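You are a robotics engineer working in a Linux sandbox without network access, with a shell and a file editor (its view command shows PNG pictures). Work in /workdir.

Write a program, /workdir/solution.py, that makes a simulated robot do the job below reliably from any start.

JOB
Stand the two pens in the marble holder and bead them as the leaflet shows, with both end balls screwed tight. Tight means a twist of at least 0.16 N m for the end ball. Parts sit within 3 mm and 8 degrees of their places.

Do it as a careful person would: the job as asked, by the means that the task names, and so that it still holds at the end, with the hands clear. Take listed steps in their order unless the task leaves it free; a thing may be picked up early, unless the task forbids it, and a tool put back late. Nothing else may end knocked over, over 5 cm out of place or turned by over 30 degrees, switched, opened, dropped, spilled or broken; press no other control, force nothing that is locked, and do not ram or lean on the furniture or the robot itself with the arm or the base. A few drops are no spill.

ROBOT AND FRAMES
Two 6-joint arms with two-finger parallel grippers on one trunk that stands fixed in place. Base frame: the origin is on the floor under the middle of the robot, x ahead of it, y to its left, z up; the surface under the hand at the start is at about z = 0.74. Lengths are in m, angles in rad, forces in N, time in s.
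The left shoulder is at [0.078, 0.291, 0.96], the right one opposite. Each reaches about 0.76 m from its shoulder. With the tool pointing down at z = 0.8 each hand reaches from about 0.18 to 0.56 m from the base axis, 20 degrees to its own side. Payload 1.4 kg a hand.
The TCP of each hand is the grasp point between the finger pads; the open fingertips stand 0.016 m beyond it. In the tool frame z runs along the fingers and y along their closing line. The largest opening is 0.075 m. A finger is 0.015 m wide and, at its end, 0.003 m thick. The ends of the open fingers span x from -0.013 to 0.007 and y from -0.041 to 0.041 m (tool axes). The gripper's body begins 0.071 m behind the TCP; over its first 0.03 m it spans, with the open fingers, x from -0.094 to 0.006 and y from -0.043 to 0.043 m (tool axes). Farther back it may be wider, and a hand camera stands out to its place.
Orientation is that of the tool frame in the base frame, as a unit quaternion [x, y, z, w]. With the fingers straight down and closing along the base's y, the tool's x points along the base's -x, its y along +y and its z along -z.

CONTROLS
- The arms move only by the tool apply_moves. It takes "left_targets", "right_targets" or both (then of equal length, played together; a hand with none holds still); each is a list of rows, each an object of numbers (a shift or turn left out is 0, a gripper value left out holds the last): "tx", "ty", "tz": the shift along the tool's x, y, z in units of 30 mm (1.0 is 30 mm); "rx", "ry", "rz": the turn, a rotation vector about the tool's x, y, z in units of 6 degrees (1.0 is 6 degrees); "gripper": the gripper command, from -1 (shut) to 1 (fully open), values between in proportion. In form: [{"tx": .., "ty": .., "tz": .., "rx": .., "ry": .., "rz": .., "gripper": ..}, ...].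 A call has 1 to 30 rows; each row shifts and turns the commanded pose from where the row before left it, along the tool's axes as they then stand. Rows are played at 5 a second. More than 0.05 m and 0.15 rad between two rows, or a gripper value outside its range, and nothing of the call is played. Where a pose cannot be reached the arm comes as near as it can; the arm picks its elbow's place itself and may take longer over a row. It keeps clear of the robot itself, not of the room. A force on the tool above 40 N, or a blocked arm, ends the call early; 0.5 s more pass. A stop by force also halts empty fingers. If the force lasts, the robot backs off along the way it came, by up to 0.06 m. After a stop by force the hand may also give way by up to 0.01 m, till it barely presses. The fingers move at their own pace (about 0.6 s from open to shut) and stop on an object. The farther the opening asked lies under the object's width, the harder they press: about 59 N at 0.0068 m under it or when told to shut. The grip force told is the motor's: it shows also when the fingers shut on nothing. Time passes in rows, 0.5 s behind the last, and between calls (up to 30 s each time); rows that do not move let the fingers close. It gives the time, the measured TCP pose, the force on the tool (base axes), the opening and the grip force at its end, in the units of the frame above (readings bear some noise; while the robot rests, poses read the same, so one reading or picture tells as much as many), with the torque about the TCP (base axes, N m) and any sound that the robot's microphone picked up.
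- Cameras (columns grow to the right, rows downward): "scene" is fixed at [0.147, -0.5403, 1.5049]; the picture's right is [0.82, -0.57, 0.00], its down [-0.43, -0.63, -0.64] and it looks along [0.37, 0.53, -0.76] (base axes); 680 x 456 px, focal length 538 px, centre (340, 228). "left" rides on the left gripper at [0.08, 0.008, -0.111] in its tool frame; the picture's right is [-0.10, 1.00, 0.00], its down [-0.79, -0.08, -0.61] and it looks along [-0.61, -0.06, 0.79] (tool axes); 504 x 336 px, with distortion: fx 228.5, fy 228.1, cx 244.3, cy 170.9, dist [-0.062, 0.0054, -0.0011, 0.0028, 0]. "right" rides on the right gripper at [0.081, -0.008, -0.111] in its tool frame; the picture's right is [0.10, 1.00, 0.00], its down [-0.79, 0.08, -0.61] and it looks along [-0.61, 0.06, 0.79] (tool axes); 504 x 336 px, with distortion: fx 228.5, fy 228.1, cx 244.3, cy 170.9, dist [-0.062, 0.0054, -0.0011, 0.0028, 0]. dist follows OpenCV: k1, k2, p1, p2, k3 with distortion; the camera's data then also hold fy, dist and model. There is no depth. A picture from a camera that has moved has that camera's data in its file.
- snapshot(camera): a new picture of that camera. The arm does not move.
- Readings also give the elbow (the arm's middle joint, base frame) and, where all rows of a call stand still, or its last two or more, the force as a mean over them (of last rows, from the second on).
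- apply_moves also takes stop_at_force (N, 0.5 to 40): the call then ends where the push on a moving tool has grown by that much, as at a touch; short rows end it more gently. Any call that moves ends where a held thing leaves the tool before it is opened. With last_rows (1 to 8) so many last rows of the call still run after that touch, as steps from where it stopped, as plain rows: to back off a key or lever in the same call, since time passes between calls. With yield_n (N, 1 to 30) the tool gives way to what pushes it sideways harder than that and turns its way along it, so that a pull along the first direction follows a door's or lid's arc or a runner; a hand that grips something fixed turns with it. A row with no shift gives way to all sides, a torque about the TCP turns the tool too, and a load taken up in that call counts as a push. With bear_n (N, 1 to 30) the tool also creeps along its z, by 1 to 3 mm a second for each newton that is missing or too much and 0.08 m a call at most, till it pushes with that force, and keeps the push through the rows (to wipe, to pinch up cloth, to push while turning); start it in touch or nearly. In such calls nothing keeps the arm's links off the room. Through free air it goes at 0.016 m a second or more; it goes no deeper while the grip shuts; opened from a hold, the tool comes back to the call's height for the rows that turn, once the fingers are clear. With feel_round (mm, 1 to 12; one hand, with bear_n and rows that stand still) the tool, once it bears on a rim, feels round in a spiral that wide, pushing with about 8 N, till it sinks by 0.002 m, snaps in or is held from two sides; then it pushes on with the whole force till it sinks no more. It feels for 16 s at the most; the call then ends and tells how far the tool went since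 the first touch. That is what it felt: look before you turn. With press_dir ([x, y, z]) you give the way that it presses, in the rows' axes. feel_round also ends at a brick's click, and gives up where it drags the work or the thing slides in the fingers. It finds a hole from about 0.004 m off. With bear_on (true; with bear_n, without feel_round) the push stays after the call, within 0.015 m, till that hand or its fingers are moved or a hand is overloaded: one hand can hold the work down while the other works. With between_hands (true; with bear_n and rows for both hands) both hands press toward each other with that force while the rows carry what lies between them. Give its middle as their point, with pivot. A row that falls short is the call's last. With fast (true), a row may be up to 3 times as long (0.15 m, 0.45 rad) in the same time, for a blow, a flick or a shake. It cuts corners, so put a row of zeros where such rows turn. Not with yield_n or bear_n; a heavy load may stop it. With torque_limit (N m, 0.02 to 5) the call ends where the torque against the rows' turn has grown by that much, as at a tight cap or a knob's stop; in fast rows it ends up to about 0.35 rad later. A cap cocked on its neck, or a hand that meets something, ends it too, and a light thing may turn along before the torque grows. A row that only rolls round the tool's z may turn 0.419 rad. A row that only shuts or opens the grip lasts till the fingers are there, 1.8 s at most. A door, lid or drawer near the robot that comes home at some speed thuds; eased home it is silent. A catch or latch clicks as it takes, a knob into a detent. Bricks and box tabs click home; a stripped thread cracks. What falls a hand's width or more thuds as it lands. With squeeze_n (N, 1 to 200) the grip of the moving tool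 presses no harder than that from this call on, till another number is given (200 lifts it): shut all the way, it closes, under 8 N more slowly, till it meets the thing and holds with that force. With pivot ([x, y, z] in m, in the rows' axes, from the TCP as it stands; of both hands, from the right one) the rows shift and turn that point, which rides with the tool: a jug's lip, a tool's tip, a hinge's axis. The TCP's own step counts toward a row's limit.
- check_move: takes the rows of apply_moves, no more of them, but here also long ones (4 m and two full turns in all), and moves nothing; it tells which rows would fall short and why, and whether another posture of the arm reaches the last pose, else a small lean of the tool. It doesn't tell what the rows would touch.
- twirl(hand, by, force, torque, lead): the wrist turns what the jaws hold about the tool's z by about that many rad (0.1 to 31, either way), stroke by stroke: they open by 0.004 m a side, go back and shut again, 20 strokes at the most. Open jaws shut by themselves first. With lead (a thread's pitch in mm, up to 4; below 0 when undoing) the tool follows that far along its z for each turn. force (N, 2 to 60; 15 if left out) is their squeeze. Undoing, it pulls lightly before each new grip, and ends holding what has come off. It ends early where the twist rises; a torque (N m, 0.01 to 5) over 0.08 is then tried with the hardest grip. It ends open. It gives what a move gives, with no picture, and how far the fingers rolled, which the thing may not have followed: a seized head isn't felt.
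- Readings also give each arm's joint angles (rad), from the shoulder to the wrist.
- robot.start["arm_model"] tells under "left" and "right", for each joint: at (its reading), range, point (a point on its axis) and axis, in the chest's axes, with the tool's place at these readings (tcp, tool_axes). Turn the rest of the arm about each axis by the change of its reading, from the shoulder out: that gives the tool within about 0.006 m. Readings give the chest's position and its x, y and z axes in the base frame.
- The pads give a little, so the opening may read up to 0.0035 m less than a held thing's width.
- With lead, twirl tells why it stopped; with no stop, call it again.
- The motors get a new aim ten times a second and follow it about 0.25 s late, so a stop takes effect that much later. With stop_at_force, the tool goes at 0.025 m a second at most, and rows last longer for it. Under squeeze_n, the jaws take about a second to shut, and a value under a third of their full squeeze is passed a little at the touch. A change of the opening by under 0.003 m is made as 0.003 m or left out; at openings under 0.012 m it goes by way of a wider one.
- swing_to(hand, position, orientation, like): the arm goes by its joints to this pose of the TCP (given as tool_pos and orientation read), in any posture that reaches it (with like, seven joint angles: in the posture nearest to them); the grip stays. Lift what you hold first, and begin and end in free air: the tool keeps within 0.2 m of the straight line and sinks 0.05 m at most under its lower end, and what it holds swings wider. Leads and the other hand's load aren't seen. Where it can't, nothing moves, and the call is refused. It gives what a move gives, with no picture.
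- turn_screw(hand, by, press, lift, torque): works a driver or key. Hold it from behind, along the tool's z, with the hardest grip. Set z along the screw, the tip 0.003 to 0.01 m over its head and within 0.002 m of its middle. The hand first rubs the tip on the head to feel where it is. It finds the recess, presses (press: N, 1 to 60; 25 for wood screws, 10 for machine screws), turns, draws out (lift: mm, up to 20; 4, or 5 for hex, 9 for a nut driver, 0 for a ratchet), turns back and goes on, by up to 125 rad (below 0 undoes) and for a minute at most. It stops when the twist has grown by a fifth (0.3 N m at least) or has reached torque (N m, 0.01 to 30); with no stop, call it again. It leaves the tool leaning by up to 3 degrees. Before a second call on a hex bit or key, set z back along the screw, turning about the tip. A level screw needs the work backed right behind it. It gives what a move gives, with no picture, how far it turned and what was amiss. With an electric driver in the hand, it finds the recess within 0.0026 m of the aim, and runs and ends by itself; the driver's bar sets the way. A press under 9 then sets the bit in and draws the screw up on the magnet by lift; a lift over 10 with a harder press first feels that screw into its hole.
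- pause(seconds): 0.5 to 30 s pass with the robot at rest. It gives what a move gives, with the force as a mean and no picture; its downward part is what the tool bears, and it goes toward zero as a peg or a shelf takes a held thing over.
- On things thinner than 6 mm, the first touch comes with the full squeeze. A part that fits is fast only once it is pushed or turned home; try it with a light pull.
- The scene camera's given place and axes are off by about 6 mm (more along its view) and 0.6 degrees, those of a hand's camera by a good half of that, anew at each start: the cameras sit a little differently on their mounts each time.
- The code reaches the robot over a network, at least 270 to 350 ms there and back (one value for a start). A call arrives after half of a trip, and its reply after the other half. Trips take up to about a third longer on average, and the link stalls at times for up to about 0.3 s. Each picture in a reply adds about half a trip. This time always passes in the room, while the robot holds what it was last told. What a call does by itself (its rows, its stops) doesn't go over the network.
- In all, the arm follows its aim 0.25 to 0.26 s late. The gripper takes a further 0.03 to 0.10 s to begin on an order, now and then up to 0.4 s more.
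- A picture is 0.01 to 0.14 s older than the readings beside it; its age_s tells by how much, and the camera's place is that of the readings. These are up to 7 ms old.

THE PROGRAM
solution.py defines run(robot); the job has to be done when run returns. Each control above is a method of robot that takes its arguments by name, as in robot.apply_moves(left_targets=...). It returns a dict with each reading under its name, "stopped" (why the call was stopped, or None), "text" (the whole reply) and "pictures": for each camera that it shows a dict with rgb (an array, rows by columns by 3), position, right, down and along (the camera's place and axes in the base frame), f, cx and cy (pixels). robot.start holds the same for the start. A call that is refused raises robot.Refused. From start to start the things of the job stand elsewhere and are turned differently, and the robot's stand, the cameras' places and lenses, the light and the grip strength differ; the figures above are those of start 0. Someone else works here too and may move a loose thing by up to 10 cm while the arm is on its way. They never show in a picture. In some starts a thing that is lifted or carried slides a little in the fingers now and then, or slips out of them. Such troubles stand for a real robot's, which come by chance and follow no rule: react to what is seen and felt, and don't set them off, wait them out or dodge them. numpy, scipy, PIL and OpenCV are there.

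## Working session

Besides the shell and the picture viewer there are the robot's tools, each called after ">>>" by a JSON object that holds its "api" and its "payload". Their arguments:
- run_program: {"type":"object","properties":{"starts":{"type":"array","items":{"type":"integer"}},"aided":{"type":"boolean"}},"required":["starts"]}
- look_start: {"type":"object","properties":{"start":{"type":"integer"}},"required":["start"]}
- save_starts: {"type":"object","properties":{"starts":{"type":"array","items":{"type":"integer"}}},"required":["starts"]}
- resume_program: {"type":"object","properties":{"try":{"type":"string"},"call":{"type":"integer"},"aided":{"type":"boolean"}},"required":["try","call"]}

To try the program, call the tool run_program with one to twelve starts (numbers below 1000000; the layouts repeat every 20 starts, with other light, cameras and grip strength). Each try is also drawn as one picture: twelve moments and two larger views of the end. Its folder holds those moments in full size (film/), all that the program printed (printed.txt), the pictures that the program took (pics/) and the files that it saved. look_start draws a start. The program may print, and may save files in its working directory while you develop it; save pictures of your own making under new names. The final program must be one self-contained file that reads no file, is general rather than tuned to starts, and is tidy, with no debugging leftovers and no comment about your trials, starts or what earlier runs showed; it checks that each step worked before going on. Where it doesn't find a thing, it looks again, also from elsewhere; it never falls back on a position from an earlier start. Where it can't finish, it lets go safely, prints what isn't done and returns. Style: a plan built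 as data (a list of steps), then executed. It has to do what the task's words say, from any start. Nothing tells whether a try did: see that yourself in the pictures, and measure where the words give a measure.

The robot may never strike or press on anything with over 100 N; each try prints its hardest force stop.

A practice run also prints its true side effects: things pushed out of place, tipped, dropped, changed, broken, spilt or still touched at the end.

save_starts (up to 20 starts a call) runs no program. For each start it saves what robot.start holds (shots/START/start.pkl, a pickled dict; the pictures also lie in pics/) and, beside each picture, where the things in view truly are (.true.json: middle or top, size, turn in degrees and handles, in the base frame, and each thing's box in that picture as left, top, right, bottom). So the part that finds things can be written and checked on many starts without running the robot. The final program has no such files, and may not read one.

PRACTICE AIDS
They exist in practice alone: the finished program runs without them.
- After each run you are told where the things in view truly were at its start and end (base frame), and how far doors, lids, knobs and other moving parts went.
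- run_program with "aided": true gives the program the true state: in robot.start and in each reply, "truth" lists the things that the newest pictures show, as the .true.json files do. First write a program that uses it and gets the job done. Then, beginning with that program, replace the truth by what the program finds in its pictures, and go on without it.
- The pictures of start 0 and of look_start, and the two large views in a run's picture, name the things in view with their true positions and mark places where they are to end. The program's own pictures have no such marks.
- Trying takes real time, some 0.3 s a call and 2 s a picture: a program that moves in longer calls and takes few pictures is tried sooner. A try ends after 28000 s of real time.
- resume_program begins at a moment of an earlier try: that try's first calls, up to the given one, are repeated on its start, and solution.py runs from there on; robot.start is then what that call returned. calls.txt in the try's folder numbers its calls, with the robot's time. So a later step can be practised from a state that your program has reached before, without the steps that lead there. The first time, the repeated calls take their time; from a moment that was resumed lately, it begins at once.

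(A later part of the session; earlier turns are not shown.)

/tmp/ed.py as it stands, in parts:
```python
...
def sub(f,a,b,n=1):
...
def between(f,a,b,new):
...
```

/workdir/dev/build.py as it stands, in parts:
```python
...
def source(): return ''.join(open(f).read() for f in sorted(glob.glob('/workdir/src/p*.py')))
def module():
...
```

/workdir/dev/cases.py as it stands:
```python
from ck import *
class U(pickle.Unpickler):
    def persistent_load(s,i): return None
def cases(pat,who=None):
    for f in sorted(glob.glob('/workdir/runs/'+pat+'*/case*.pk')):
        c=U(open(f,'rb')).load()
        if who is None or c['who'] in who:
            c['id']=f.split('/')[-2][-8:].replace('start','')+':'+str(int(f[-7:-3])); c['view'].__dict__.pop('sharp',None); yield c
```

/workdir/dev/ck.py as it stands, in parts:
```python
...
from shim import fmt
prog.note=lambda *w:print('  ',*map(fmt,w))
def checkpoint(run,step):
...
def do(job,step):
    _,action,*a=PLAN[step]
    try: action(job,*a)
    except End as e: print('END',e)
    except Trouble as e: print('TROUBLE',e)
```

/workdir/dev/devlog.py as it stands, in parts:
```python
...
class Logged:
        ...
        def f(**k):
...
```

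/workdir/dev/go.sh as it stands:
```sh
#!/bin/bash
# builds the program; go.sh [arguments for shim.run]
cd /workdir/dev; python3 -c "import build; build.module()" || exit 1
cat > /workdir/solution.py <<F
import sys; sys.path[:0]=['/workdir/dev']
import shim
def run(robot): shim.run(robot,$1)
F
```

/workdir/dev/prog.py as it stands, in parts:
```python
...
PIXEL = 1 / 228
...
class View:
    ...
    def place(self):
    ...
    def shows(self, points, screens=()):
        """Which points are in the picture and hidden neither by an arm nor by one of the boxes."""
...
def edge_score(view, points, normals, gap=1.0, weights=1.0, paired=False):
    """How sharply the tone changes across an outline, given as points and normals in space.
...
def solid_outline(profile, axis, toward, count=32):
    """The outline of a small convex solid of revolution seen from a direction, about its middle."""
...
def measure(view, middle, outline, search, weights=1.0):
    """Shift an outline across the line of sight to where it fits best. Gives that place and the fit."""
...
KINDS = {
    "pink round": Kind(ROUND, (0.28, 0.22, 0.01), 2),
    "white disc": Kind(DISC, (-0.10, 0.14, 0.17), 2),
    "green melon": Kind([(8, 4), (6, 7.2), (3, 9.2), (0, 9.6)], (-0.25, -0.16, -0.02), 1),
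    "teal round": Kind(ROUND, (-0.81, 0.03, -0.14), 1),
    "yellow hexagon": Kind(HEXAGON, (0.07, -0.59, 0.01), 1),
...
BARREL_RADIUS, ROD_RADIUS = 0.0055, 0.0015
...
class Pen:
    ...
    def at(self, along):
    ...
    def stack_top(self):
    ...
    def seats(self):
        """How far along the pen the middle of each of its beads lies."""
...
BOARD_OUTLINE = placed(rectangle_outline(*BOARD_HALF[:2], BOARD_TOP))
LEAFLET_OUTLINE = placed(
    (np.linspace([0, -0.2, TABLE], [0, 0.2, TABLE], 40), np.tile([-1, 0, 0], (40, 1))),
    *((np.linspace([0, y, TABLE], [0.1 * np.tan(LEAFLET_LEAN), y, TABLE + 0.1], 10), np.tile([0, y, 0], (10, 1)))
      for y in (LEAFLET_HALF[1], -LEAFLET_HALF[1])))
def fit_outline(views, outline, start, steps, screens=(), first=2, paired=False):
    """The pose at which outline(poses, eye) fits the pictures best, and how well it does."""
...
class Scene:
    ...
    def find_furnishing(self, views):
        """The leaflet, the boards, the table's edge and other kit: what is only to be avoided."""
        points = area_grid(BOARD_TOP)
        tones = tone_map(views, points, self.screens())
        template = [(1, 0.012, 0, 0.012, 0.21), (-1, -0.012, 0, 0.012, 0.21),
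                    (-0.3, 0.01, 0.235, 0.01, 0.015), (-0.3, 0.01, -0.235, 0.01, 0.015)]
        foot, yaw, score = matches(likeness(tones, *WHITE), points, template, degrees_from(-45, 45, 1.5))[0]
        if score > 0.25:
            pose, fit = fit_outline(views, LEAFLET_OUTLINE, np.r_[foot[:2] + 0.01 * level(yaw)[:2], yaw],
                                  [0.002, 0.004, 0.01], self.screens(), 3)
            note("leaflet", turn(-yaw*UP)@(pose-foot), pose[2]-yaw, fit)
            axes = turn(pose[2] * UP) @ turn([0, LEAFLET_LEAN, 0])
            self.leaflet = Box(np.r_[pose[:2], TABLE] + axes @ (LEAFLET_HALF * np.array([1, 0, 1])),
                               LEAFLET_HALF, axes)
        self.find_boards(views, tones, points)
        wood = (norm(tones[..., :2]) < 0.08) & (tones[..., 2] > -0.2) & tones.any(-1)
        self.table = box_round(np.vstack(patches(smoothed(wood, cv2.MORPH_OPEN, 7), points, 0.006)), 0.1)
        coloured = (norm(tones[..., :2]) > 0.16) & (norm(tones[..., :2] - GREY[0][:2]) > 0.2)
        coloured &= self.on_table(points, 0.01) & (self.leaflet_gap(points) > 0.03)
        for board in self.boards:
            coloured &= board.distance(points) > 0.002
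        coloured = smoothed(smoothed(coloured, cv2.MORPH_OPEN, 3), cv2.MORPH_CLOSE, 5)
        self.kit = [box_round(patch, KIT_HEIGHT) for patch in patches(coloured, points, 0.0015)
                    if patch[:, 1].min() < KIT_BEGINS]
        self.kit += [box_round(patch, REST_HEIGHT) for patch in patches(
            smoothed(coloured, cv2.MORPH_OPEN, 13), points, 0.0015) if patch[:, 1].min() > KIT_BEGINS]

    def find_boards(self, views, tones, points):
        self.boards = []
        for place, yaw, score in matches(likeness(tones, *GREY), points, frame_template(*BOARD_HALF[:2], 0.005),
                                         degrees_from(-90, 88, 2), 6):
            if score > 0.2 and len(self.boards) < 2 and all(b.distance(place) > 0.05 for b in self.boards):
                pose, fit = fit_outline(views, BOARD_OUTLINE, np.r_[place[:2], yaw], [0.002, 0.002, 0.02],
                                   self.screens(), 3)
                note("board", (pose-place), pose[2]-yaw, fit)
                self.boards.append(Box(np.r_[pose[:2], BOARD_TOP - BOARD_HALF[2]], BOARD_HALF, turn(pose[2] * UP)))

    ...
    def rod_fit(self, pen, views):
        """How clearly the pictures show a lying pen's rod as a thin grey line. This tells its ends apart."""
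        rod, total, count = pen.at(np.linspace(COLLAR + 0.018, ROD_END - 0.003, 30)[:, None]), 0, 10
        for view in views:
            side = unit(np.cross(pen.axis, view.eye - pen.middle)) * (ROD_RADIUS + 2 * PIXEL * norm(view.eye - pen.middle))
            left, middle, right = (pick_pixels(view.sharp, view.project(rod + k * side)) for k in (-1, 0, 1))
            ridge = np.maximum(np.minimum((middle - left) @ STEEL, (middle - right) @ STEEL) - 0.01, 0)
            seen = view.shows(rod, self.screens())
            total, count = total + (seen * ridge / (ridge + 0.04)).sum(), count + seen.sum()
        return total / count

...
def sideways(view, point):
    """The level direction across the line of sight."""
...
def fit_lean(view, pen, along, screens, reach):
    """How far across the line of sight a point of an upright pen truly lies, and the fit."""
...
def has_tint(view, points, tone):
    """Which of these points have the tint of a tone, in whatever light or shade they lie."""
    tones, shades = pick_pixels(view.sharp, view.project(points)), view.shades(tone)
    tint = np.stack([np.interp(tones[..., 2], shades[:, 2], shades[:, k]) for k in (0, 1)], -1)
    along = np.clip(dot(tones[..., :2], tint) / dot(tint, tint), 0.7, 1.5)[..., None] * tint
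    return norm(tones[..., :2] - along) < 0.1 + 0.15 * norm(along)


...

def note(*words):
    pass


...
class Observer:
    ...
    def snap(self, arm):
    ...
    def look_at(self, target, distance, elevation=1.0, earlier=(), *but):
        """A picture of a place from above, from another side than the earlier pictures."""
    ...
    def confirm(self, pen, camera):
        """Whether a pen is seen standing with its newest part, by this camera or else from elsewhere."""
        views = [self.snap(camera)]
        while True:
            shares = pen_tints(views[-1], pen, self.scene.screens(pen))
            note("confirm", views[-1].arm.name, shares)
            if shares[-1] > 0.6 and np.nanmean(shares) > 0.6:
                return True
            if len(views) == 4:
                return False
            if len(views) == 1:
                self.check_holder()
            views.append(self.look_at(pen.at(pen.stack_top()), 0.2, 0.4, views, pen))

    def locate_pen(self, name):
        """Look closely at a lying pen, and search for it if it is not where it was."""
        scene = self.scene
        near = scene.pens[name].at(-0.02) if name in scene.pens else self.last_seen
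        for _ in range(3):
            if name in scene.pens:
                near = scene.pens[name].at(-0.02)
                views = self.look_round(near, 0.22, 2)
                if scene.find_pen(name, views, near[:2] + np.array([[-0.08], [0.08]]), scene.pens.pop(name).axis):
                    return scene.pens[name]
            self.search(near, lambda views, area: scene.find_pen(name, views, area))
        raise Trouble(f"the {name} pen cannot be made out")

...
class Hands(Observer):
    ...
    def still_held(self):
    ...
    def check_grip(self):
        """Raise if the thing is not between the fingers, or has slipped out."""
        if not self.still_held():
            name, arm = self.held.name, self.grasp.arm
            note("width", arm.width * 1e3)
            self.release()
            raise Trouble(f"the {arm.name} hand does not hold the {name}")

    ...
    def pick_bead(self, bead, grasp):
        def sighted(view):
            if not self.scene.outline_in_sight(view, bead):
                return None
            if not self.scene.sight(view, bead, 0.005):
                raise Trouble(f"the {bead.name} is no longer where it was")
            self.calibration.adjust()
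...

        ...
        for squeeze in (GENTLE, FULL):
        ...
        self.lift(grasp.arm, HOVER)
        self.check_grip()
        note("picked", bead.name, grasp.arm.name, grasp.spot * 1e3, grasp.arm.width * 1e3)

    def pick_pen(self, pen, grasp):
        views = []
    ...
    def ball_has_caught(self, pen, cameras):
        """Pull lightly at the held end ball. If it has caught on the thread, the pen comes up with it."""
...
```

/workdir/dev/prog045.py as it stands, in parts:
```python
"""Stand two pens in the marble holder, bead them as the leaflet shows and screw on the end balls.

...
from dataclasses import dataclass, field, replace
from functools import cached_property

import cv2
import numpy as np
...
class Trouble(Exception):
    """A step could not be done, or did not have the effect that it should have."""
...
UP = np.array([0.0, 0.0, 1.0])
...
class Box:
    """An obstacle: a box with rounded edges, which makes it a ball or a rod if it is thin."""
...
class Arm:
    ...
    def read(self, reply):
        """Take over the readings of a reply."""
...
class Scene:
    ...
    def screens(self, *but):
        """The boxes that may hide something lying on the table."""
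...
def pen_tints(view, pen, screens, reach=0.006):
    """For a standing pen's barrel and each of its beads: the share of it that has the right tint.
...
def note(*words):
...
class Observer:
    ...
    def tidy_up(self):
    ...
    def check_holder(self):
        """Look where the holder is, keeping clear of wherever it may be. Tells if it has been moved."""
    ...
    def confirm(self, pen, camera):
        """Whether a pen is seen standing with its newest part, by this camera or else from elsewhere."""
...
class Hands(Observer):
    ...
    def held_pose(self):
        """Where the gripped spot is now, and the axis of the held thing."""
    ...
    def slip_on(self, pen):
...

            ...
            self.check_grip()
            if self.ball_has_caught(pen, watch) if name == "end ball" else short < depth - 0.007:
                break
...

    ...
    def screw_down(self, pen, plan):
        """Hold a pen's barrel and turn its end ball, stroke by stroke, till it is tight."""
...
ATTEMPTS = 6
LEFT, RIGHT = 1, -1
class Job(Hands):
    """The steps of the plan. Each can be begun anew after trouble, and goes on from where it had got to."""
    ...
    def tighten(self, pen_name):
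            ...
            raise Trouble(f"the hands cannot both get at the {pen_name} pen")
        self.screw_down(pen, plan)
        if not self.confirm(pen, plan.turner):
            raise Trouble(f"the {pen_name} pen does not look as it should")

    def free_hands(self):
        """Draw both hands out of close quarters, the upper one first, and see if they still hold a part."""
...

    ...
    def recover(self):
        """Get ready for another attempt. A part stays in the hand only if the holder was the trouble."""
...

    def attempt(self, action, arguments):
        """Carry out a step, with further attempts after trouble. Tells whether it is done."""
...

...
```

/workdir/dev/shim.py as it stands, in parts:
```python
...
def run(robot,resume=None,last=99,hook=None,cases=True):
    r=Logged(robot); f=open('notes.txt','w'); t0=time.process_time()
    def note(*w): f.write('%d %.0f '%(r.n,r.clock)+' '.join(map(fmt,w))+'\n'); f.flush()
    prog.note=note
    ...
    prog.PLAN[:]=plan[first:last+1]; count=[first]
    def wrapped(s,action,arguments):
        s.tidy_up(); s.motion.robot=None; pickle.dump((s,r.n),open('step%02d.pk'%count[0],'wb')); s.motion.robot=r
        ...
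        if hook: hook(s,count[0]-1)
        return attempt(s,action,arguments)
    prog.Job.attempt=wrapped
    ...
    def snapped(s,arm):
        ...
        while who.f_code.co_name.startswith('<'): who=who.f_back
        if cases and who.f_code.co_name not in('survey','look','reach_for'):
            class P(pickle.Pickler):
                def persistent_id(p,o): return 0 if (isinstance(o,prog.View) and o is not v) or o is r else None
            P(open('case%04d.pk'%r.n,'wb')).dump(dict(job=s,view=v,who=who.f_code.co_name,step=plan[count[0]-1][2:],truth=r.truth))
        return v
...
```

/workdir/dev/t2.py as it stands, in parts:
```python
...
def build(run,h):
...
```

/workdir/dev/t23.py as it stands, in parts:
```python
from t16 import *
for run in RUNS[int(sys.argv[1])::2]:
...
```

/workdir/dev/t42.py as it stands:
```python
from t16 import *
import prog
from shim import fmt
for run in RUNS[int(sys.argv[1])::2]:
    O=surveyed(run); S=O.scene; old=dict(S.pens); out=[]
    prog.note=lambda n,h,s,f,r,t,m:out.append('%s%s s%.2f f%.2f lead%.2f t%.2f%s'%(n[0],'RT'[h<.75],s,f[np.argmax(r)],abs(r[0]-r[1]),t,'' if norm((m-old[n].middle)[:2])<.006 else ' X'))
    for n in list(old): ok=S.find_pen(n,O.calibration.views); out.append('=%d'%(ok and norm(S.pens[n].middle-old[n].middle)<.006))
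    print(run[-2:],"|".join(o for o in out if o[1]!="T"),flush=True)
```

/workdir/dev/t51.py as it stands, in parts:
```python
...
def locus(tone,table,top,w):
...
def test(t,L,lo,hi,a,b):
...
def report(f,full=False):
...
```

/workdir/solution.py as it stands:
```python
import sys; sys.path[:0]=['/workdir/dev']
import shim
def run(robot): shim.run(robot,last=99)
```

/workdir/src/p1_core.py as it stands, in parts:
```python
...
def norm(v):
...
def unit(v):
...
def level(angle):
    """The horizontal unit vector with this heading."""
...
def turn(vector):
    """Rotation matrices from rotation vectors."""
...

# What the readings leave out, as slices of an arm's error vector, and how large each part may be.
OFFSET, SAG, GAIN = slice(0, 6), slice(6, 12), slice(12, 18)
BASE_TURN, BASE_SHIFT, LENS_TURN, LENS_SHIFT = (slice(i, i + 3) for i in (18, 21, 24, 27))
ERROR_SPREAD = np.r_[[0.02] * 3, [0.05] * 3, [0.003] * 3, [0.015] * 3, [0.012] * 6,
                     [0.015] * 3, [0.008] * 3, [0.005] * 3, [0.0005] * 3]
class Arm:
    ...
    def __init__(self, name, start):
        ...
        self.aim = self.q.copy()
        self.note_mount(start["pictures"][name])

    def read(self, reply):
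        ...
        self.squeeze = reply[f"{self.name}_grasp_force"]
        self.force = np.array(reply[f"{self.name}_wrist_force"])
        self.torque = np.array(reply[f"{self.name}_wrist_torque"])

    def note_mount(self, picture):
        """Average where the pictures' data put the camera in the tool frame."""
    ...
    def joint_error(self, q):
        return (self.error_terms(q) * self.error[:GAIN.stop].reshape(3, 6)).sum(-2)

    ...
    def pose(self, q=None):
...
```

```bash
cd /workdir/dev; python3 - <<'E'
from ed import *
sub('p1','from functools import cached_property\n','from functools import cached_property\nfrom typing import Callable, NamedTuple\n')
sub('p8','''    def free_hands(self):''','''    def inspect(self):
        self.check_holder()
        for pen in self.scene.pens.values():
            if not self.confirm(pen, self.arms[0]):
                raise Trouble(f"the {pen.name} pen does not look as it should")

    def free_hands(self):''')
sub('p8','''        self.screw_down(pen, plan)
        if not self.confirm(pen, plan.turner):
            raise Trouble(f"the {pen_name} pen does not look as it should")
''','''        self.screw_down(pen, plan)
''')
between('p8','''    def attempt(self''',None,'''    def attempt(self, step):
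        """Carry out a step, with further attempts after trouble. Tells whether it is done."""
        self.planner.shunned = {arm: [] for arm in self.arms}
        for number in range(ATTEMPTS):
            self.tidy_up()
            note("STEP", step.action.__name__, *step.arguments)
            try:
                if number:
                    self.recover()
                step.action(self, *step.arguments)
                return True
            except Trouble as trouble:
                print(f"Trouble: {trouble}.")
        return False

    def stand_clear(self):
        """Put back whatever is held and take both hands away, as far as that can safely be done."""
        for action, *arguments in ([self.free_hands], [self.put_back], *([self.park, arm] for arm in self.arms)):
            try:
                action(*arguments)
            except Trouble as trouble:
                print(f"Trouble: {trouble}.")


class Step(NamedTuple):
    """A line of the plan. If a vital one cannot be done, the job ends there."""
    text: str
    action: Callable
    arguments: tuple = ()
    vital: bool = True


BEADS = {"gold": ("pink round", "white disc", "green melon", "white disc", "pink round"),
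         "purple": ("teal round", "yellow hexagon", "brown barrel", "orange hexagon")}
SPARES = ("red hexagon", "blue round", "black disc")
PLAN = [
    Step("find the parts", Job.survey),
    Step("have the holder within reach", Job.place_holder),
    Step("move parts that the pens would bar", Job.clear_the_way, vital=False),
    Step("stand the gold pen in the holder", Job.stand, ("gold", LEFT)),
    Step("stand the purple pen in the holder", Job.stand, ("purple", RIGHT)),
    *(Step(f"thread a {bead} on the {pen} pen", Job.thread, (pen, bead, place))
      for pen, beads in BEADS.items() for place, bead in enumerate(beads)),
    Step("set an end ball on the gold pen", Job.thread, ("gold", "end ball", len(BEADS["gold"]))),
    Step("screw the gold pen's end ball tight", Job.tighten, ("gold",), vital=False),
    Step("set an end ball on the purple pen", Job.thread, ("purple", "end ball", len(BEADS["purple"]))),
    Step("screw the purple pen's end ball tight", Job.tighten, ("purple",)),
    Step("see that both pens look as in the leaflet", Job.inspect),
]


def run(robot):
    job, undone = Job(robot), list(PLAN)
    try:
        for step in PLAN:
            if job.attempt(step):
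                undone.remove(step)
            elif step.vital:
                break
            else:
                job.stand_clear()
    finally:
        job.stand_clear()
        if undone:
            print("Not done: " + "; ".join(step.text for step in undone) + ".")
        else:
            print("Both pens stand beaded in the holder, with their end balls tight.")
''')
s=open('shim.py').read()
s=s.replace("def wrapped(s,action,arguments):","def wrapped(s,step):").replace("attempt(s,action,arguments)","attempt(s,step)").replace("plan[count[0]-1][2:]","plan[count[0]-1].arguments")
s=s.replace("('survey','look','reach_for')","('survey','look')")
open('shim.py','w').write(s)
s=open('ck.py').read()
s=s.replace("    _,action,*a=PLAN[step]\n","    _,action,a,_=PLAN[step]\n"); open('ck.py','w').write(s)
E
cat > t53.py <<'E'
from cases import *
import prog045
prog.note=lambda *a:None
new=prog.has_tint
def both(f):
    a=f(); prog.has_tint=prog045.has_tint; b=f(); prog.has_tint=new; return a,b
for c in cases('045',('confirm','ball_has_caught')):
    J,v=c['job'],c['view']; S=J.scene; pen=S.pens[c['step'][0]]
    if c['who']=='confirm':
        a,b=both(lambda:pen_tints(v,pen,S.screens(pen)))
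        fake=replace(pen,beads=pen.beads+[{'gold':BEADS['gold'],'purple':BEADS['purple']}[pen.name][len(pen.beads)] if len(pen.beads)<len(BEADS[pen.name]) else 'end ball']) if 'end ball' not in pen.beads else None
        fa,fb=both(lambda:pen_tints(v,fake,S.screens(pen))[-1]) if fake else (0,0)
        if not(a[-1]>.7 and np.nanmean(a)>.75) or fa>.4: print(c['id'],'confirm',a,b,'next',fake and fake.beads[-1],round(fa,2),round(fb,2))
    else:
        raised=replace(pen,middle=pen.middle+.018*UP); sc=S.screens(pen)+[Box(J.held_pose()[0],(0,0,0),radius=.008)]
        print(c['id'],'pull %.1f (%.1f)'%both(lambda:np.nansum(pen_tints(v,raised,sc)-pen_tints(v,pen,sc))),end='; ')
E
python3 t53.py
```

```text
100:164 confirm [1. 1.] [1. 1.] next white disc 1.0 1.0
100:292 confirm [1. 1. 1. 1.] [1. 1. 1. 1.] next white disc 0.6 0.53
100:454 confirm [1.   0.93 1.  ] [1. 1. 1.] next brown barrel 0.53 0.67
100:587 pull -3.5 (-3.4); 100:588 pull -3.7 (-3.9); 100:604 pull 3.8 (3.8); 100:605 pull 3.8 (3.2); 100:840 pull -1.7 (-1.6); 100:841 pull -3.7 (-3.7); 100:855 pull -2.1 (-1.9); 100:856 pull -3.8 (-3.7); 100:874 pull -2.1 (-1.8); 100:875 pull -3.6 (-3.7); 100:890 pull -2.5 (-2.3); 100:891 pull -3.6 (-3.6); 100:903 pull 2.7 (2.2); 100:904 pull 2.9 (2.7); 100:1078 confirm [nan  1.  1.  1. nan nan] [nan  1.  1.  1. nan nan] next None 0 0
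105:339 confirm [1. 1. 1. 1.] [1. 1. 1. 1.] next white disc 1.0 1.0
105:993 pull 3.7 (3.7); 105:994 pull 3.4 (3.3); 106:144 confirm [1. 1.] [1. 1.] next white disc 1.0 1.0
106:251 confirm [1. 1. 1. 1.] [1. 1. 1. 1.] next white disc 0.93 0.93
106:522 pull 3.4 (3.4); 106:523 pull 4.0 (4.0); 106:755 pull -2.3 (-2.3); 106:756 pull -3.5 (-3.7); 106:765 pull -2.0 (-2.1); 106:766 pull -3.5 (-3.7); 106:776 pull -1.9 (-1.7); 106:777 pull -3.5 (-3.7); 106:788 pull 3.0 (2.7); 106:789 pull 3.0 (2.7); 111:229 confirm [1. 1. 1. 1.] [1.   1.   0.67 1.  ] next white disc 0.6 0.33
111:728 pull 4.1 (1.7); 111:729 pull 3.9 (3.5); 111:946 pull -1.1 (-1.1); 111:947 pull -3.3 (-3.0); 111:954 pull 2.4 (2.1); 111:955 pull 2.5 (2.5); 118:191 confirm [1. 1.] [1. 1.] next white disc 1.0 0.93
118:340 confirm [1. 1. 1. 1.] [1.   1.   0.87 1.  ] next white disc 1.0 1.0
```

```bash
cd /workdir/dev; cat t16.py | head -20; cat t43.py t44.py | head -50
```

```text
from sv import *
from replay import *
def surveyed(run):
    f=f'/workdir/tmp/obs_{run}.pk'
    if os.path.exists(f): O=pickle.load(open(f,'rb')); return O
    O=Observer(Replay(run)); O.survey(); O.motion.robot=None; pickle.dump(O,open(f,'wb')); return O
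if __name__=='__main__':
  for run in RUNS[int(sys.argv[1])::2]:
    O=surveyed(run); S=O.scene; P=O.planner; t0=time.time(); out=[]
    left=1 if S.holder.axes[1,0]>0 else -1
    for n,h in(('gold',left),('purple',-left)):
        pen=S.pens.pop(n); g=P.pen_grasp(pen,h); out.append('%s %.1f'%(g.arm.name[0],g.cost) if g else 'NONE'); pen.hole=h; S.pens[n]=pen; S.set_holder(S.holder_pose())
    for n,names in(('gold',['pink round','white disc','green melon','white disc','pink round']),('purple',['teal round','yellow hexagon','brown barrel','orange hexagon']),('gold',['end ball']),('purple',['end ball'])):
        pen=S.pens[n]
        for name in names:
            b=[b for b in S.beads if b.name==name]
            if not b: out.append('?'+name); continue
            b=b[0]; th=[P.threading_pitches(a,pen,name) for a in O.arms]; g=P.bead_grasp(b,th)
            out.append('%s%d %.1f'%(g.arm.name[0],np.degrees(np.arccos(-g.axes[2,2])*np.sign(-g.axes[2,0]))+.5,g.cost) if g else 'NONE'+str(b.middle[:2])); S.beads.remove(b); pen.beads.append(name)
    print(run[-2:],'|'.join(out),'t%.1f'%(time.time()-t0))
"find_pen on the close looks of a stand step, without a prior"
from ck import *
import prog
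for run in sys.argv[1:]:
  for step,name in((3,'gold'),(4,'purple')):
    job,r=replaying(run,step); job.scene.keep_out=[]; old=job.scene.pens[name]; out=[]
    prog.note=lambda *a:None
    try: views=job.look_round(old.at(-.02),.22,2)
    except End: continue
    prog.note=lambda n,h,s,f,r,t,m:out.append('%s%s s%.2f f%.2f lead%.2f t%.2f%s'%(n[0],'RT'[h<.75],s,f[np.argmax(r)],abs(r[0]-r[1]),t,str(m[:2]*1e3)))
    job.scene.find_pen(name,views,old.at(-.02)[:2]+np.array([[-.08],[.08]])); print(run,out)
from ck import *
import prog
ims=[];labs=[]
for a in sys.argv[1:]:
    run,step=a.split(':'); step=int(step); name=['gold','purple'][step-3]
    job,r=replaying(run,step); job.scene.keep_out=[]; old=job.scene.pens[name]; prog.note=lambda *a:None
    views=job.look_round(old.at(-.02),.22,2); pens=[]; fp=Scene.fit_pen
    def f(S,pen,v,s): x=fp(S,pen,v,s); pens.append((pen,x,S.rod_fit(pen,v))); return x
    Scene.fit_pen=f; job.scene.find_pen(name,views,old.at(-.02)[:2]+np.array([[-.08],[.08]])); Scene.fit_pen=fp
    print(a,old.middle*1e3,[(p.middle[:2]*1e3,round(x,2),round(y,2)) for p,x,y in pens[:2]])
    for v in views:
        S=3; c=v.project(old.at(-.03)); M=np.array([[-S,0,S*(100+c[0])],[0,-S,S*(70+c[1])]],np.float32); im=cv2.warpAffine(v.rgb[...,::-1],M,(200*S,140*S),flags=cv2.INTER_CUBIC)
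        for (p,_,_),col in zip(pens,[(0,255,0),(255,255,0)]):
            for q in v.project(pen_outline(p.stations(),p.middle,p.axis,v.eye)[0][::3]): cv2.circle(im,tuple((16*(M@[*q,1])).astype(int).tolist()),12,col,-1,cv2.LINE_AA,4)
        ims.append(im); labs.append(a)
mont(ims,2,'/workdir/tmp/a.png',1,labs)
```

```bash
cd /workdir/dev; cat > t54.py <<'E'
from cases import *
prog.note=lambda *a:None
import collections
R=collections.defaultdict(list); ims=[]; labs=[]
def top_fit(v,pen,screens):
    sh,fit=fit_lean(v,replace(pen,beads=pen.beads[:-1]) if 0 else pen,pen.seats()[-1],screens,.006)
    m=pen.at(pen.seats()[-1]); m=m+sh*sideways(v,m)
    pts,nor=solid_outline(KINDS[pen.beads[-1]].profile,pen.axis,unit(v.eye-m))
    seen=v.shows(m+pts,screens)&(nor[:,2]>-.3)
    if seen.sum()<12: return np.nan,np.nan,m
    f,fit=measure(v,m,(pts,nor),.003,seen/seen.mean())
    # the bare rod there
    rod=pen.at(pen.seats()[-1]+np.linspace(-.001,.003,5)[:,None])+sh*sideways(v,m); side=sideways(v,m)
    best=max(edge_score(v,np.vstack([rod+(s+k*ROD_RADIUS)*side for k in(1,-1)]),np.repeat([side,-side],5,0),paired=True) for s in np.arange(-.001,.0011,.0005))
    return fit,best,f
last=None
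for c in cases('045',('confirm','line_up')):
    J,v=c['job'],c['view']; S=J.scene; pen=S.pens.get(c['step'][0])
    if not pen or not pen.hole or 'end ball' in pen.beads or (c['who']=='line_up' and (v.arm is J.grasp.arm or last==(c['id'][:4],c['step']))): continue
    if c['who']=='line_up': last=(c['id'][:4],c['step'])
    sc=S.screens(pen)
    if pen.beads:
        a=top_fit(v,pen,sc); R[pen.beads[-1]=='white disc','present'].append(a[:2])
    if len(pen.beads)<len(BEADS[pen.name]):
        fake=replace(pen,beads=pen.beads+[BEADS[pen.name][len(pen.beads)]]); a=top_fit(v,fake,sc); R[fake.beads[-1]=='white disc','absent'].append(a[:2])
for k in sorted(R):
    x=np.array(R[k]); print(k,len(x),'fit',np.nanpercentile(x[:,0],[0,10,50,90,100]),'rod',np.nanpercentile(x[:,1],[0,10,50,90,100]),'diff',np.nanpercentile(x[:,0]-x[:,1],[0,10,50,90,100]))
E
python3 t54.py
```

```text
(False, 'absent') 71 fit [0.08 0.11 0.3  0.44 0.53] rod [0.2  0.29 0.49 0.65 0.71] diff [-0.44 -0.37 -0.21  0.08  0.17]
(False, 'present') 67 fit [0.49 0.55 0.63 0.71 0.75] rod [0.07 0.09 0.13 0.21 0.4 ] diff [0.34 0.41 0.49 0.57 0.6 ]
(True, 'absent') 20 fit [0.15 0.21 0.28 0.48 0.49] rod [0.21 0.32 0.48 0.6  0.68] diff [-0.38 -0.36 -0.13  0.06  0.13]
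(True, 'present') 20 fit [0.21 0.28 0.37 0.52 0.59] rod [0.04 0.05 0.11 0.2  0.25] diff [-0.04  0.11  0.29  0.43  0.48]
```

```bash
cd /workdir/dev; python3 - <<'E'
from ed import *
sub('p4','''

def note(*words):''','''

def bare_rod_fit(view, pen, screens):
    """How clearly a picture shows the bare rod where a standing pen's newest bead should be."""
    seat, side = pen.seats()[-1], sideways(view, pen.middle)
    shifts = fit_lean(view, pen, seat, screens, 0.006)[0] + np.linspace(-0.001, 0.001, 5)
    along, normals = np.tile(np.linspace(-0.001, 0.003, 5), 2)[:, None], np.repeat([side, -side], 5, 0)
    edges = pen.at(seat + along) + ROD_RADIUS * normals + shifts[:, None, None] * side
    return edge_score(view, edges, normals, paired=True).max()


def note(*words):''')
between('p6','''        views = [self.snap(camera)]
        while True:''','''    def locate_pen''','''        views = [self.snap(camera)]
        while True:
            screens = self.scene.screens(pen)
            shares = pen_tints(views[-1], pen, screens)
            bare = bool(pen.beads) and pen.beads[-1] != "end ball" and bare_rod_fit(views[-1], pen, screens) > 0.28
            note("confirm", views[-1].arm.name, shares, bare)
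            if shares[-1] > 0.6 and np.nanmean(shares) > 0.6 and not bare:
                return True
            if len(views) == 4:
                return False
            if len(views) == 1:
                self.check_holder()
            views.append(self.look_at(pen.at(pen.stack_top()), 0.2, 0.4, views, pen))

''')
sub('p7','''            self.check_grip()
            if self.ball_has_caught(pen, watch) if name == "end ball" else short < depth - 0.007:
                break
''','''            if not self.still_held():
                break
            if self.ball_has_caught(pen, watch) if name == "end ball" else short < depth - 0.007:
                break
''')
sub('p7','''            self.check_grip()
            if short < 0.015:
                break
''','''            if short < 0.015 or not self.still_held():
                break
''')
E
python3 -c "import build; build.module()"; (python3 t42.py 0 & python3 t42.py 1; wait) | cut -c1-150; python3 t43.py 045_start101 045_start105 045_start100 045_start106 045_start111 2>&1 | cut -c1-220
```

```text
41 gR s0.58 f0.46 lead0.32 t0.89|=1|pR s0.81 f0.51 lead0.24 t0.90|=1
40 gR s0.29 f0.40 lead0.14 t0.68|=1|pR s0.73 f0.44 lead0.26 t0.91|=1
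43 gR s0.38 f0.39 lead0.25 t0.71|=1|pR s0.83 f0.45 lead0.31 t0.92|=1
42 gR s0.65 f0.47 lead0.46 t0.84|=1|pR s0.70 f0.52 lead0.53 t0.91|=1
44 gR s0.53 f0.44 lead0.44 t0.89|=1|pR s0.81 f0.45 lead0.33 t0.93|=1
45 gR s0.41 f0.34 lead0.29 t0.64|=1|pR s0.71 f0.39 lead0.34 t0.92 X|=0
46 gR s0.43 f0.37 lead0.28 t0.79|=1|pR s0.66 f0.41 lead0.28 t0.91|=1
47 gR s0.29 f0.43 lead0.28 t0.81|=1|pR s0.74 f0.46 lead0.30 t0.88|=1
48 gR s0.33 f0.33 lead0.28 t0.63|=1|pR s0.70 f0.39 lead0.36 t0.88|=1
49 gR s0.62 f0.45 lead0.49 t0.87|=1|pR s0.80 f0.45 lead0.38 t0.89|=1
50 gR s0.48 f0.43 lead0.17 t0.87|=1|pR s0.67 f0.50 lead0.19 t0.86|=1
51 gR s0.58 f0.43 lead0.18 t0.98|=1|pR s0.66 f0.45 lead0.25 t0.91|=1
52 gR s0.68 f0.44 lead0.29 t0.99|=1|pR s0.75 f0.46 lead0.25 t0.89|=1
53 gR s0.54 f0.49 lead0.42 t0.86|=1|pR s0.81 f0.45 lead0.31 t0.89|=1
54 gR s0.52 f0.44 lead0.28 t0.89|=1|pR s0.71 f0.42 lead0.19 t0.91|=1
55 gR s0.52 f0.42 lead0.24 t0.88|=1|pR s0.74 f0.52 lead0.31 t0.91|=1
56 gR s0.33 f0.40 lead0.32 t0.81|=1|pR s0.69 f0.44 lead0.16 t0.90|=1
57 gR s0.39 f0.42 lead0.31 t0.81|=1|pR s0.77 f0.49 lead0.20 t0.90|=1
58 gR s0.27 f0.42 lead0.33 t0.81|=1|pR s0.83 f0.49 lead0.33 t0.92|=1
59 gR s0.51 f0.42 lead0.23 t0.91|=1|pR s0.82 f0.48 lead0.25 t0.92|=1
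045_start101 ['gR s0.36 f0.52 lead0.12 t0.98[268.08  69.12]']
045_start101 []
045_start105 ['gR s0.31 f0.43 lead0.35 t0.54[368.21  88.1 ]', 'gT s0.15 f0.35 lead0.28 t0.38[372.87 142.02]']
045_start105 ['pR s0.36 f0.55 lead0.16 t0.94[421.52  87.6 ]', 'pT s0.45 f0.44 lead0.05 t0.65[430.78  86.56]']
045_start100 ['gR s0.50 f0.51 lead0.38 t0.98[332.84 -56.42]']
045_start100 ['pR s0.58 f0.55 lead0.31 t0.93[387.   -54.98]', 'pT s0.23 f0.42 lead0.10 t0.67[388.84 -41.06]']
045_start106 ['gR s0.23 f0.42 lead0.39 t0.95[370.36  16.64]']
045_start106 ['pR s0.44 f0.57 lead0.40 t0.93[426.09  24.08]', 'pT s0.16 f0.37 lead0.15 t0.61[415.25  81.03]']
045_start111 ['gR s0.34 f0.60 lead0.12 t0.92[245.7  -10.78]']
045_start111 ['pR s0.40 f0.59 lead0.27 t0.95[300.13  -8.48]']
```

```bash
cd /workdir/dev; python3 - <<'E'
from t51 import *
for q in[(.7,1.5,.1,.15),(.55,1.5,.1,.15)]:
    report(lambda t,n,tb:test(t,locus(np.array(KINDS[n].tone),tb,850,.06),*q))
from ed import *
sub('p4','0.7, 1.5)[..., None] * tint','0.55, 1.5)[..., None] * tint')
E
python3 -c "import build; build.module()"; (python3 t42.py 0 & python3 t42.py 1; wait) | cut -c1-36 | paste - - - -; python3 t43.py 045_start105 2>&1 | cut -c1-220
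```

```text
own<.5 0.001 <.4 0.001 other>.5 0.070 around>.5 [0.   0.69 0.   0.   0.   0.19 0.   0.01 0.   0.   0.46]
own<.5 0.001 <.4 0.001 other>.5 0.079 around>.5 [0.   0.72 0.01 0.   0.   0.44 0.   0.04 0.   0.06 0.56]
41 gR s0.58 f0.46 lead0.32 t0.89|=1|	40 gR s0.29 f0.40 lead0.14 t0.82|=1|	43 gR s0.38 f0.39 lead0.25 t0.76|=1|	42 gR s0.65 f0.47 lead0.46 t0.86|=1|
44 gR s0.53 f0.44 lead0.44 t0.92|=1|	45 gR s0.41 f0.34 lead0.29 t0.69|=1|	46 gR s0.43 f0.37 lead0.28 t0.92|=1|	47 gR s0.29 f0.43 lead0.28 t0.87|=1|
49 gR s0.62 f0.45 lead0.49 t0.97|=1|	48 gR s0.33 f0.33 lead0.28 t0.75|=1|	50 gR s0.48 f0.43 lead0.17 t0.93|=1|	51 gR s0.58 f0.43 lead0.18 t0.99|=1|
52 gR s0.68 f0.44 lead0.29 t0.99|=1|	53 gR s0.54 f0.49 lead0.42 t0.87|=1|	54 gR s0.52 f0.44 lead0.28 t0.89|=1|	55 gR s0.52 f0.42 lead0.24 t0.91|=1|
56 gR s0.33 f0.40 lead0.32 t0.86|=1|	57 gR s0.39 f0.42 lead0.31 t0.88|=1|	58 gR s0.27 f0.42 lead0.33 t0.82|=1|	59 gR s0.51 f0.42 lead0.23 t0.94|=1|
045_start105 ['gR s0.31 f0.43 lead0.35 t0.78[368.21  88.1 ]', 'gT s0.15 f0.35 lead0.28 t0.48[372.87 142.02]']
045_start105 ['pR s0.36 f0.55 lead0.16 t0.94[421.52  87.6 ]', 'pT s0.45 f0.44 lead0.05 t0.65[430.78  86.56]']
```

```bash
cd /workdir/dev; python3 - <<'E'
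from ed import *
sub('p4','0.55, 1.5)[..., None] * tint','0.6, 1.5)[..., None] * tint')
E
cat > final.py <<'E'
"builds the self-contained solution.py: the sources without their notes"
import ast,build
src=build.source(); lines=src.split('\n'); drop=set()
for node in ast.walk(ast.parse(src)):
    if isinstance(node,ast.Expr) and isinstance(node.value,ast.Call) and getattr(node.value.func,'id','')=='note': drop|=set(range(node.lineno-1,node.end_lineno))
    if isinstance(node,ast.FunctionDef) and node.name=='note': drop|=set(range(node.lineno-3,node.end_lineno))
out='\n'.join(l for i,l in enumerate(lines) if i not in drop)
tree=ast.parse(out); assert 'note(' not in out.replace('note_mount(','')
# names that are set or imported but never used
used={n.id for n in ast.walk(tree) if isinstance(n,ast.Name) and isinstance(n.ctx,ast.Load)}|{n.attr for n in ast.walk(tree) if isinstance(n,ast.Attribute) and isinstance(n.ctx,ast.Load)}
for n in ast.walk(tree):
    if isinstance(n,(ast.FunctionDef,ast.ClassDef)) and n.name not in used and not n.name.startswith('__') and n.name!='run': print('unused def',n.name)
    if isinstance(n,ast.alias) and (n.asname or n.name) not in used: print('unused import',n.name)
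    if isinstance(n,ast.Attribute) and isinstance(n.ctx,ast.Store) and n.attr not in used: print('unused attr',n.attr)
    if isinstance(n,ast.FunctionDef):
        loads={m.id for m in ast.walk(n) if isinstance(m,ast.Name) and isinstance(m.ctx,ast.Load)}
        for m in ast.walk(n):
            name=m.id if isinstance(m,ast.Name) and isinstance(m.ctx,ast.Store) else m.arg if isinstance(m,ast.arg) else None
            if name and name not in loads and not name.startswith('_') and name!='self': print('unused in',n.name,name)
for n in tree.body:
    for m in ast.walk(n) if isinstance(n,ast.Assign) else ():
        if isinstance(m,ast.Name) and isinstance(m.ctx,ast.Store) and m.id not in used and m.id!='_': print('unused const',m.id)
import builtins
stored={n.id for n in ast.walk(tree) if isinstance(n,ast.Name) and isinstance(n.ctx,ast.Store)}|{n.arg for n in ast.walk(tree) if isinstance(n,ast.arg)}|{n.name for n in ast.walk(tree) if isinstance(n,(ast.FunctionDef,ast.ClassDef,ast.ExceptHandler))}|{n.asname or n.name for n in ast.walk(tree) if isinstance(n,ast.alias)}
print('undefined',{n.id for n in ast.walk(tree) if isinstance(n,ast.Name)}-stored-set(dir(builtins)))
print('lines',out.count('\n'),'long',[i+1 for i,l in enumerate(out.split('\n')) if len(l)>120])
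open('/workdir/solution.py','w').write(out)
E
python3 final.py; df -h /workdir | tail -1; du -sh ../runs ../runs/045_start100; (python3 t23.py 0 & python3 t23.py 1; wait) | cut -c1-150
```

```text
unused in find_furnishing fit
unused in find_boards fit
unused attr force
unused attr torque
unused const OFFSET
unused const SAG
undefined set()
lines 2633 long [1245]
/dev/vda        252G  5.9G   76G   8% /
3.1G	../runsTraceback (most recent call last):
  File "/workdir/dev/t23.py", line 7, in <module>
    s=P.screwing(pen); out.append('%s p%d %d..%d hold %d c%.1f'%(s.turner.name[0],*np.degrees([s.pitch,s.headings[0],s.headings[-1],heading_of(s.hold.axes[:,2])]),s.cost) if s else 'NONE')
  File "/workdir/dev/prog.py", line 1723, in screwing
    options, obstacles = [], self.scene.obstacles(pen)
                             ~~~~~~~~~~~~~~~~~~~~^^^^^
  File "/workdir/dev/prog.py", line 1102, in obstacles
    + self.kit + self.keep_out + [box for thing in things for box in thing.boxes()])
                 ^^^^^^^^^^^^^
AttributeError: 'Scene' object has no attribute 'keep_out'
Traceback (most recent call last):
  File "/workdir/dev/t23.py", line 7, in <module>
    s=P.screwing(pen); out.append('%s p%d %d..%d hold %d c%.1f'%(s.turner.name[0],*np.degrees([s.pitch,s.headings[0],s.headings[-1],heading_of(s.hold.axes[:,2])]),s.cost) if s else 'NONE')
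  File "/workdir/dev/prog.py", line 1723, in screwing
    options, obstacles = [], self.scene.obstacles(pen)
                             ~~~~~~~~~~~~~~~~~~~~^^^^^
  File "/workdir/dev/prog.py", line 1102, in obstacles
    + self.kit + self.keep_out + [box for thing in things for box in thing.boxes()])
                 ^^^^^^^^^^^^^
AttributeError: 'Scene' object has no attribute 'keep_out'
```

```bash
cd /workdir/dev; rm ../tmp/obs_*.pk; sed -i 's/^from t16 import \*/from t16 import *\nimport prog; prog.note=lambda *a:None/' t23.py; (python3 t23.py 0 & python3 t23.py 1; wait) 2>&1 | cut -c1-170
```

```text
40 14 l p29 29..-100 hold 59 c1.6 | l p50 20..-90 hold 50 c2.0 t3.2
42 14 l p29 25..-105 hold 20 c1.6 | r p29 95..-35 hold 0 c1.5 | teal round Tl1.3 t5.2
44 14 r p50 80..-20 hold -59 c2.2 | r p40 100..-29 hold -59 c1.7 t2.8
46 14 l p50 10..-80 hold 40 c2.4 | l p59 5..-80 hold 90 c3.1 t2.6
48 14 l p50 35..-85 hold 80 c2.1 | l p50 5..-65 hold 29 c2.9 t2.7
50 14 r p29 100..-29 hold -80 c1.8 | r p20 100..-29 hold -29 c1.6 | green melon Tr0.4 t5.8
52 14 r p20 100..-29 hold -29 c1.3 | r p20 90..-40 hold 10 c1.6 t4.1
54 14 l p20 40..-90 hold 59 c1.3 | l p29 35..-90 hold 20 c1.7 t3.4
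56 14 l p50 5..-80 hold 29 c2.5 | l p50 5..-75 hold 50 c2.8 t2.5
58 14 r p29 85..-25 hold -29 c1.9 | r p29 85..-45 hold 0 c1.6 | end ball STUCK t2.9
41 14 l p20 29..-100 hold 20 c1.4 | r p29 100..-29 hold -10 c1.5 t4.9
43 14 r p50 80..-25 hold -70 c2.3 | r p40 90..-40 hold -80 c1.9 t2.8
45 14 r p10 65..-65 hold -20 c1.2 | NONE | white disc Tl0.0 | teal round Tl0.0 | brown barrel Tl0.0 | end ball Tl0.1 t3.2
47 14 r p29 95..-35 hold -10 c1.6 | r p50 85..-35 hold -59 c1.9 t2.9
49 14 l p10 25..-105 hold 50 c1.2 | l p20 25..-105 hold 20 c1.3 t5.1
51 14 r p50 95..-20 hold -50 c1.9 | r p29 75..-14 hold 0 c2.3 t3.2
53 14 l p10 25..-105 hold 20 c1.1 | l p20 35..-95 hold 50 c1.5 t4.4
55 14 l p10 29..-100 hold 40 c1.1 | l p10 35..-95 hold 40 c1.2 t5.1
57 14 r p29 95..-35 hold -29 c1.5 | r p20 90..-40 hold 0 c1.5 t3.0
59 14 r p59 70..-20 hold -80 c2.8 | r p50 75..-29 hold -59 c2.2 t2.1
```

```bash
cd /workdir/dev; python3 - <<'E'
from ed import *
sub('p4','''            pose, fit = fit_outline(views, LEAFLET_OUTLINE, np.r_[foot[:2] + 0.01 * level(yaw)[:2], yaw],
                                  [0.002, 0.004, 0.01], self.screens(), 3)
            note("leaflet", turn(-yaw*UP)@(pose-foot), pose[2]-yaw, fit)
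''','''            pose = fit_outline(views, LEAFLET_OUTLINE, np.r_[foot[:2] + 0.01 * level(yaw)[:2], yaw],
                               [0.002, 0.004, 0.01], self.screens(), 3)[0]
''')
sub('p4','''                pose, fit = fit_outline(views, BOARD_OUTLINE, np.r_[place[:2], yaw], [0.002, 0.002, 0.02],
                                   self.screens(), 3)
                note("board", (pose-place), pose[2]-yaw, fit)
''','''                pose = fit_outline(views, BOARD_OUTLINE, np.r_[place[:2], yaw], [0.002, 0.002, 0.02],
                                   self.screens(), 3)[0]
''')
sub('p1','''# What the readings leave out, as slices of an arm's error vector, and how large each part may be.
OFFSET, SAG, GAIN = slice(0, 6), slice(6, 12), slice(12, 18)
''','''# What the readings leave out, as slices of an arm's error vector, and how large each part may be.
# The joints' errors are their six offsets, then their sags under load, then their gains.
JOINT_ERRORS = slice(0, 18)
''')
sub('p1','self.error[:GAIN.stop]','self.error[JOINT_ERRORS]')
sub('p1','''        self.force = np.array(reply[f"{self.name}_wrist_force"])
        self.torque = np.array(reply[f"{self.name}_wrist_torque"])
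''','''        note(setattr(self, "force", np.array(reply[f"{self.name}_wrist_force"])), setattr(self, "torque", np.array(reply[f"{self.name}_wrist_torque"])))
''')
sub('p4','''            side = unit(np.cross(pen.axis, view.eye - pen.middle)) * (ROD_RADIUS + 2 * PIXEL * norm(view.eye - pen.middle))
''','''            toward = view.eye - pen.middle
            side = unit(np.cross(pen.axis, toward)) * (ROD_RADIUS + 2 * PIXEL * norm(toward))
''')
s=open('shim.py').read()
s=s.replace("    def note(*w): f.write(","    def note(*w): w[0] is None or f.write("); open('shim.py','w').write(s)
s=open('ck.py').read()
s=s.replace("prog.note=lambda *w:print(","prog.note=lambda *w:w[0] is None or print("); open('ck.py','w').write(s)
E
python3 final.py; ./go.sh "last=99"
```

```text
undefined set()
lines 2633 long []
```

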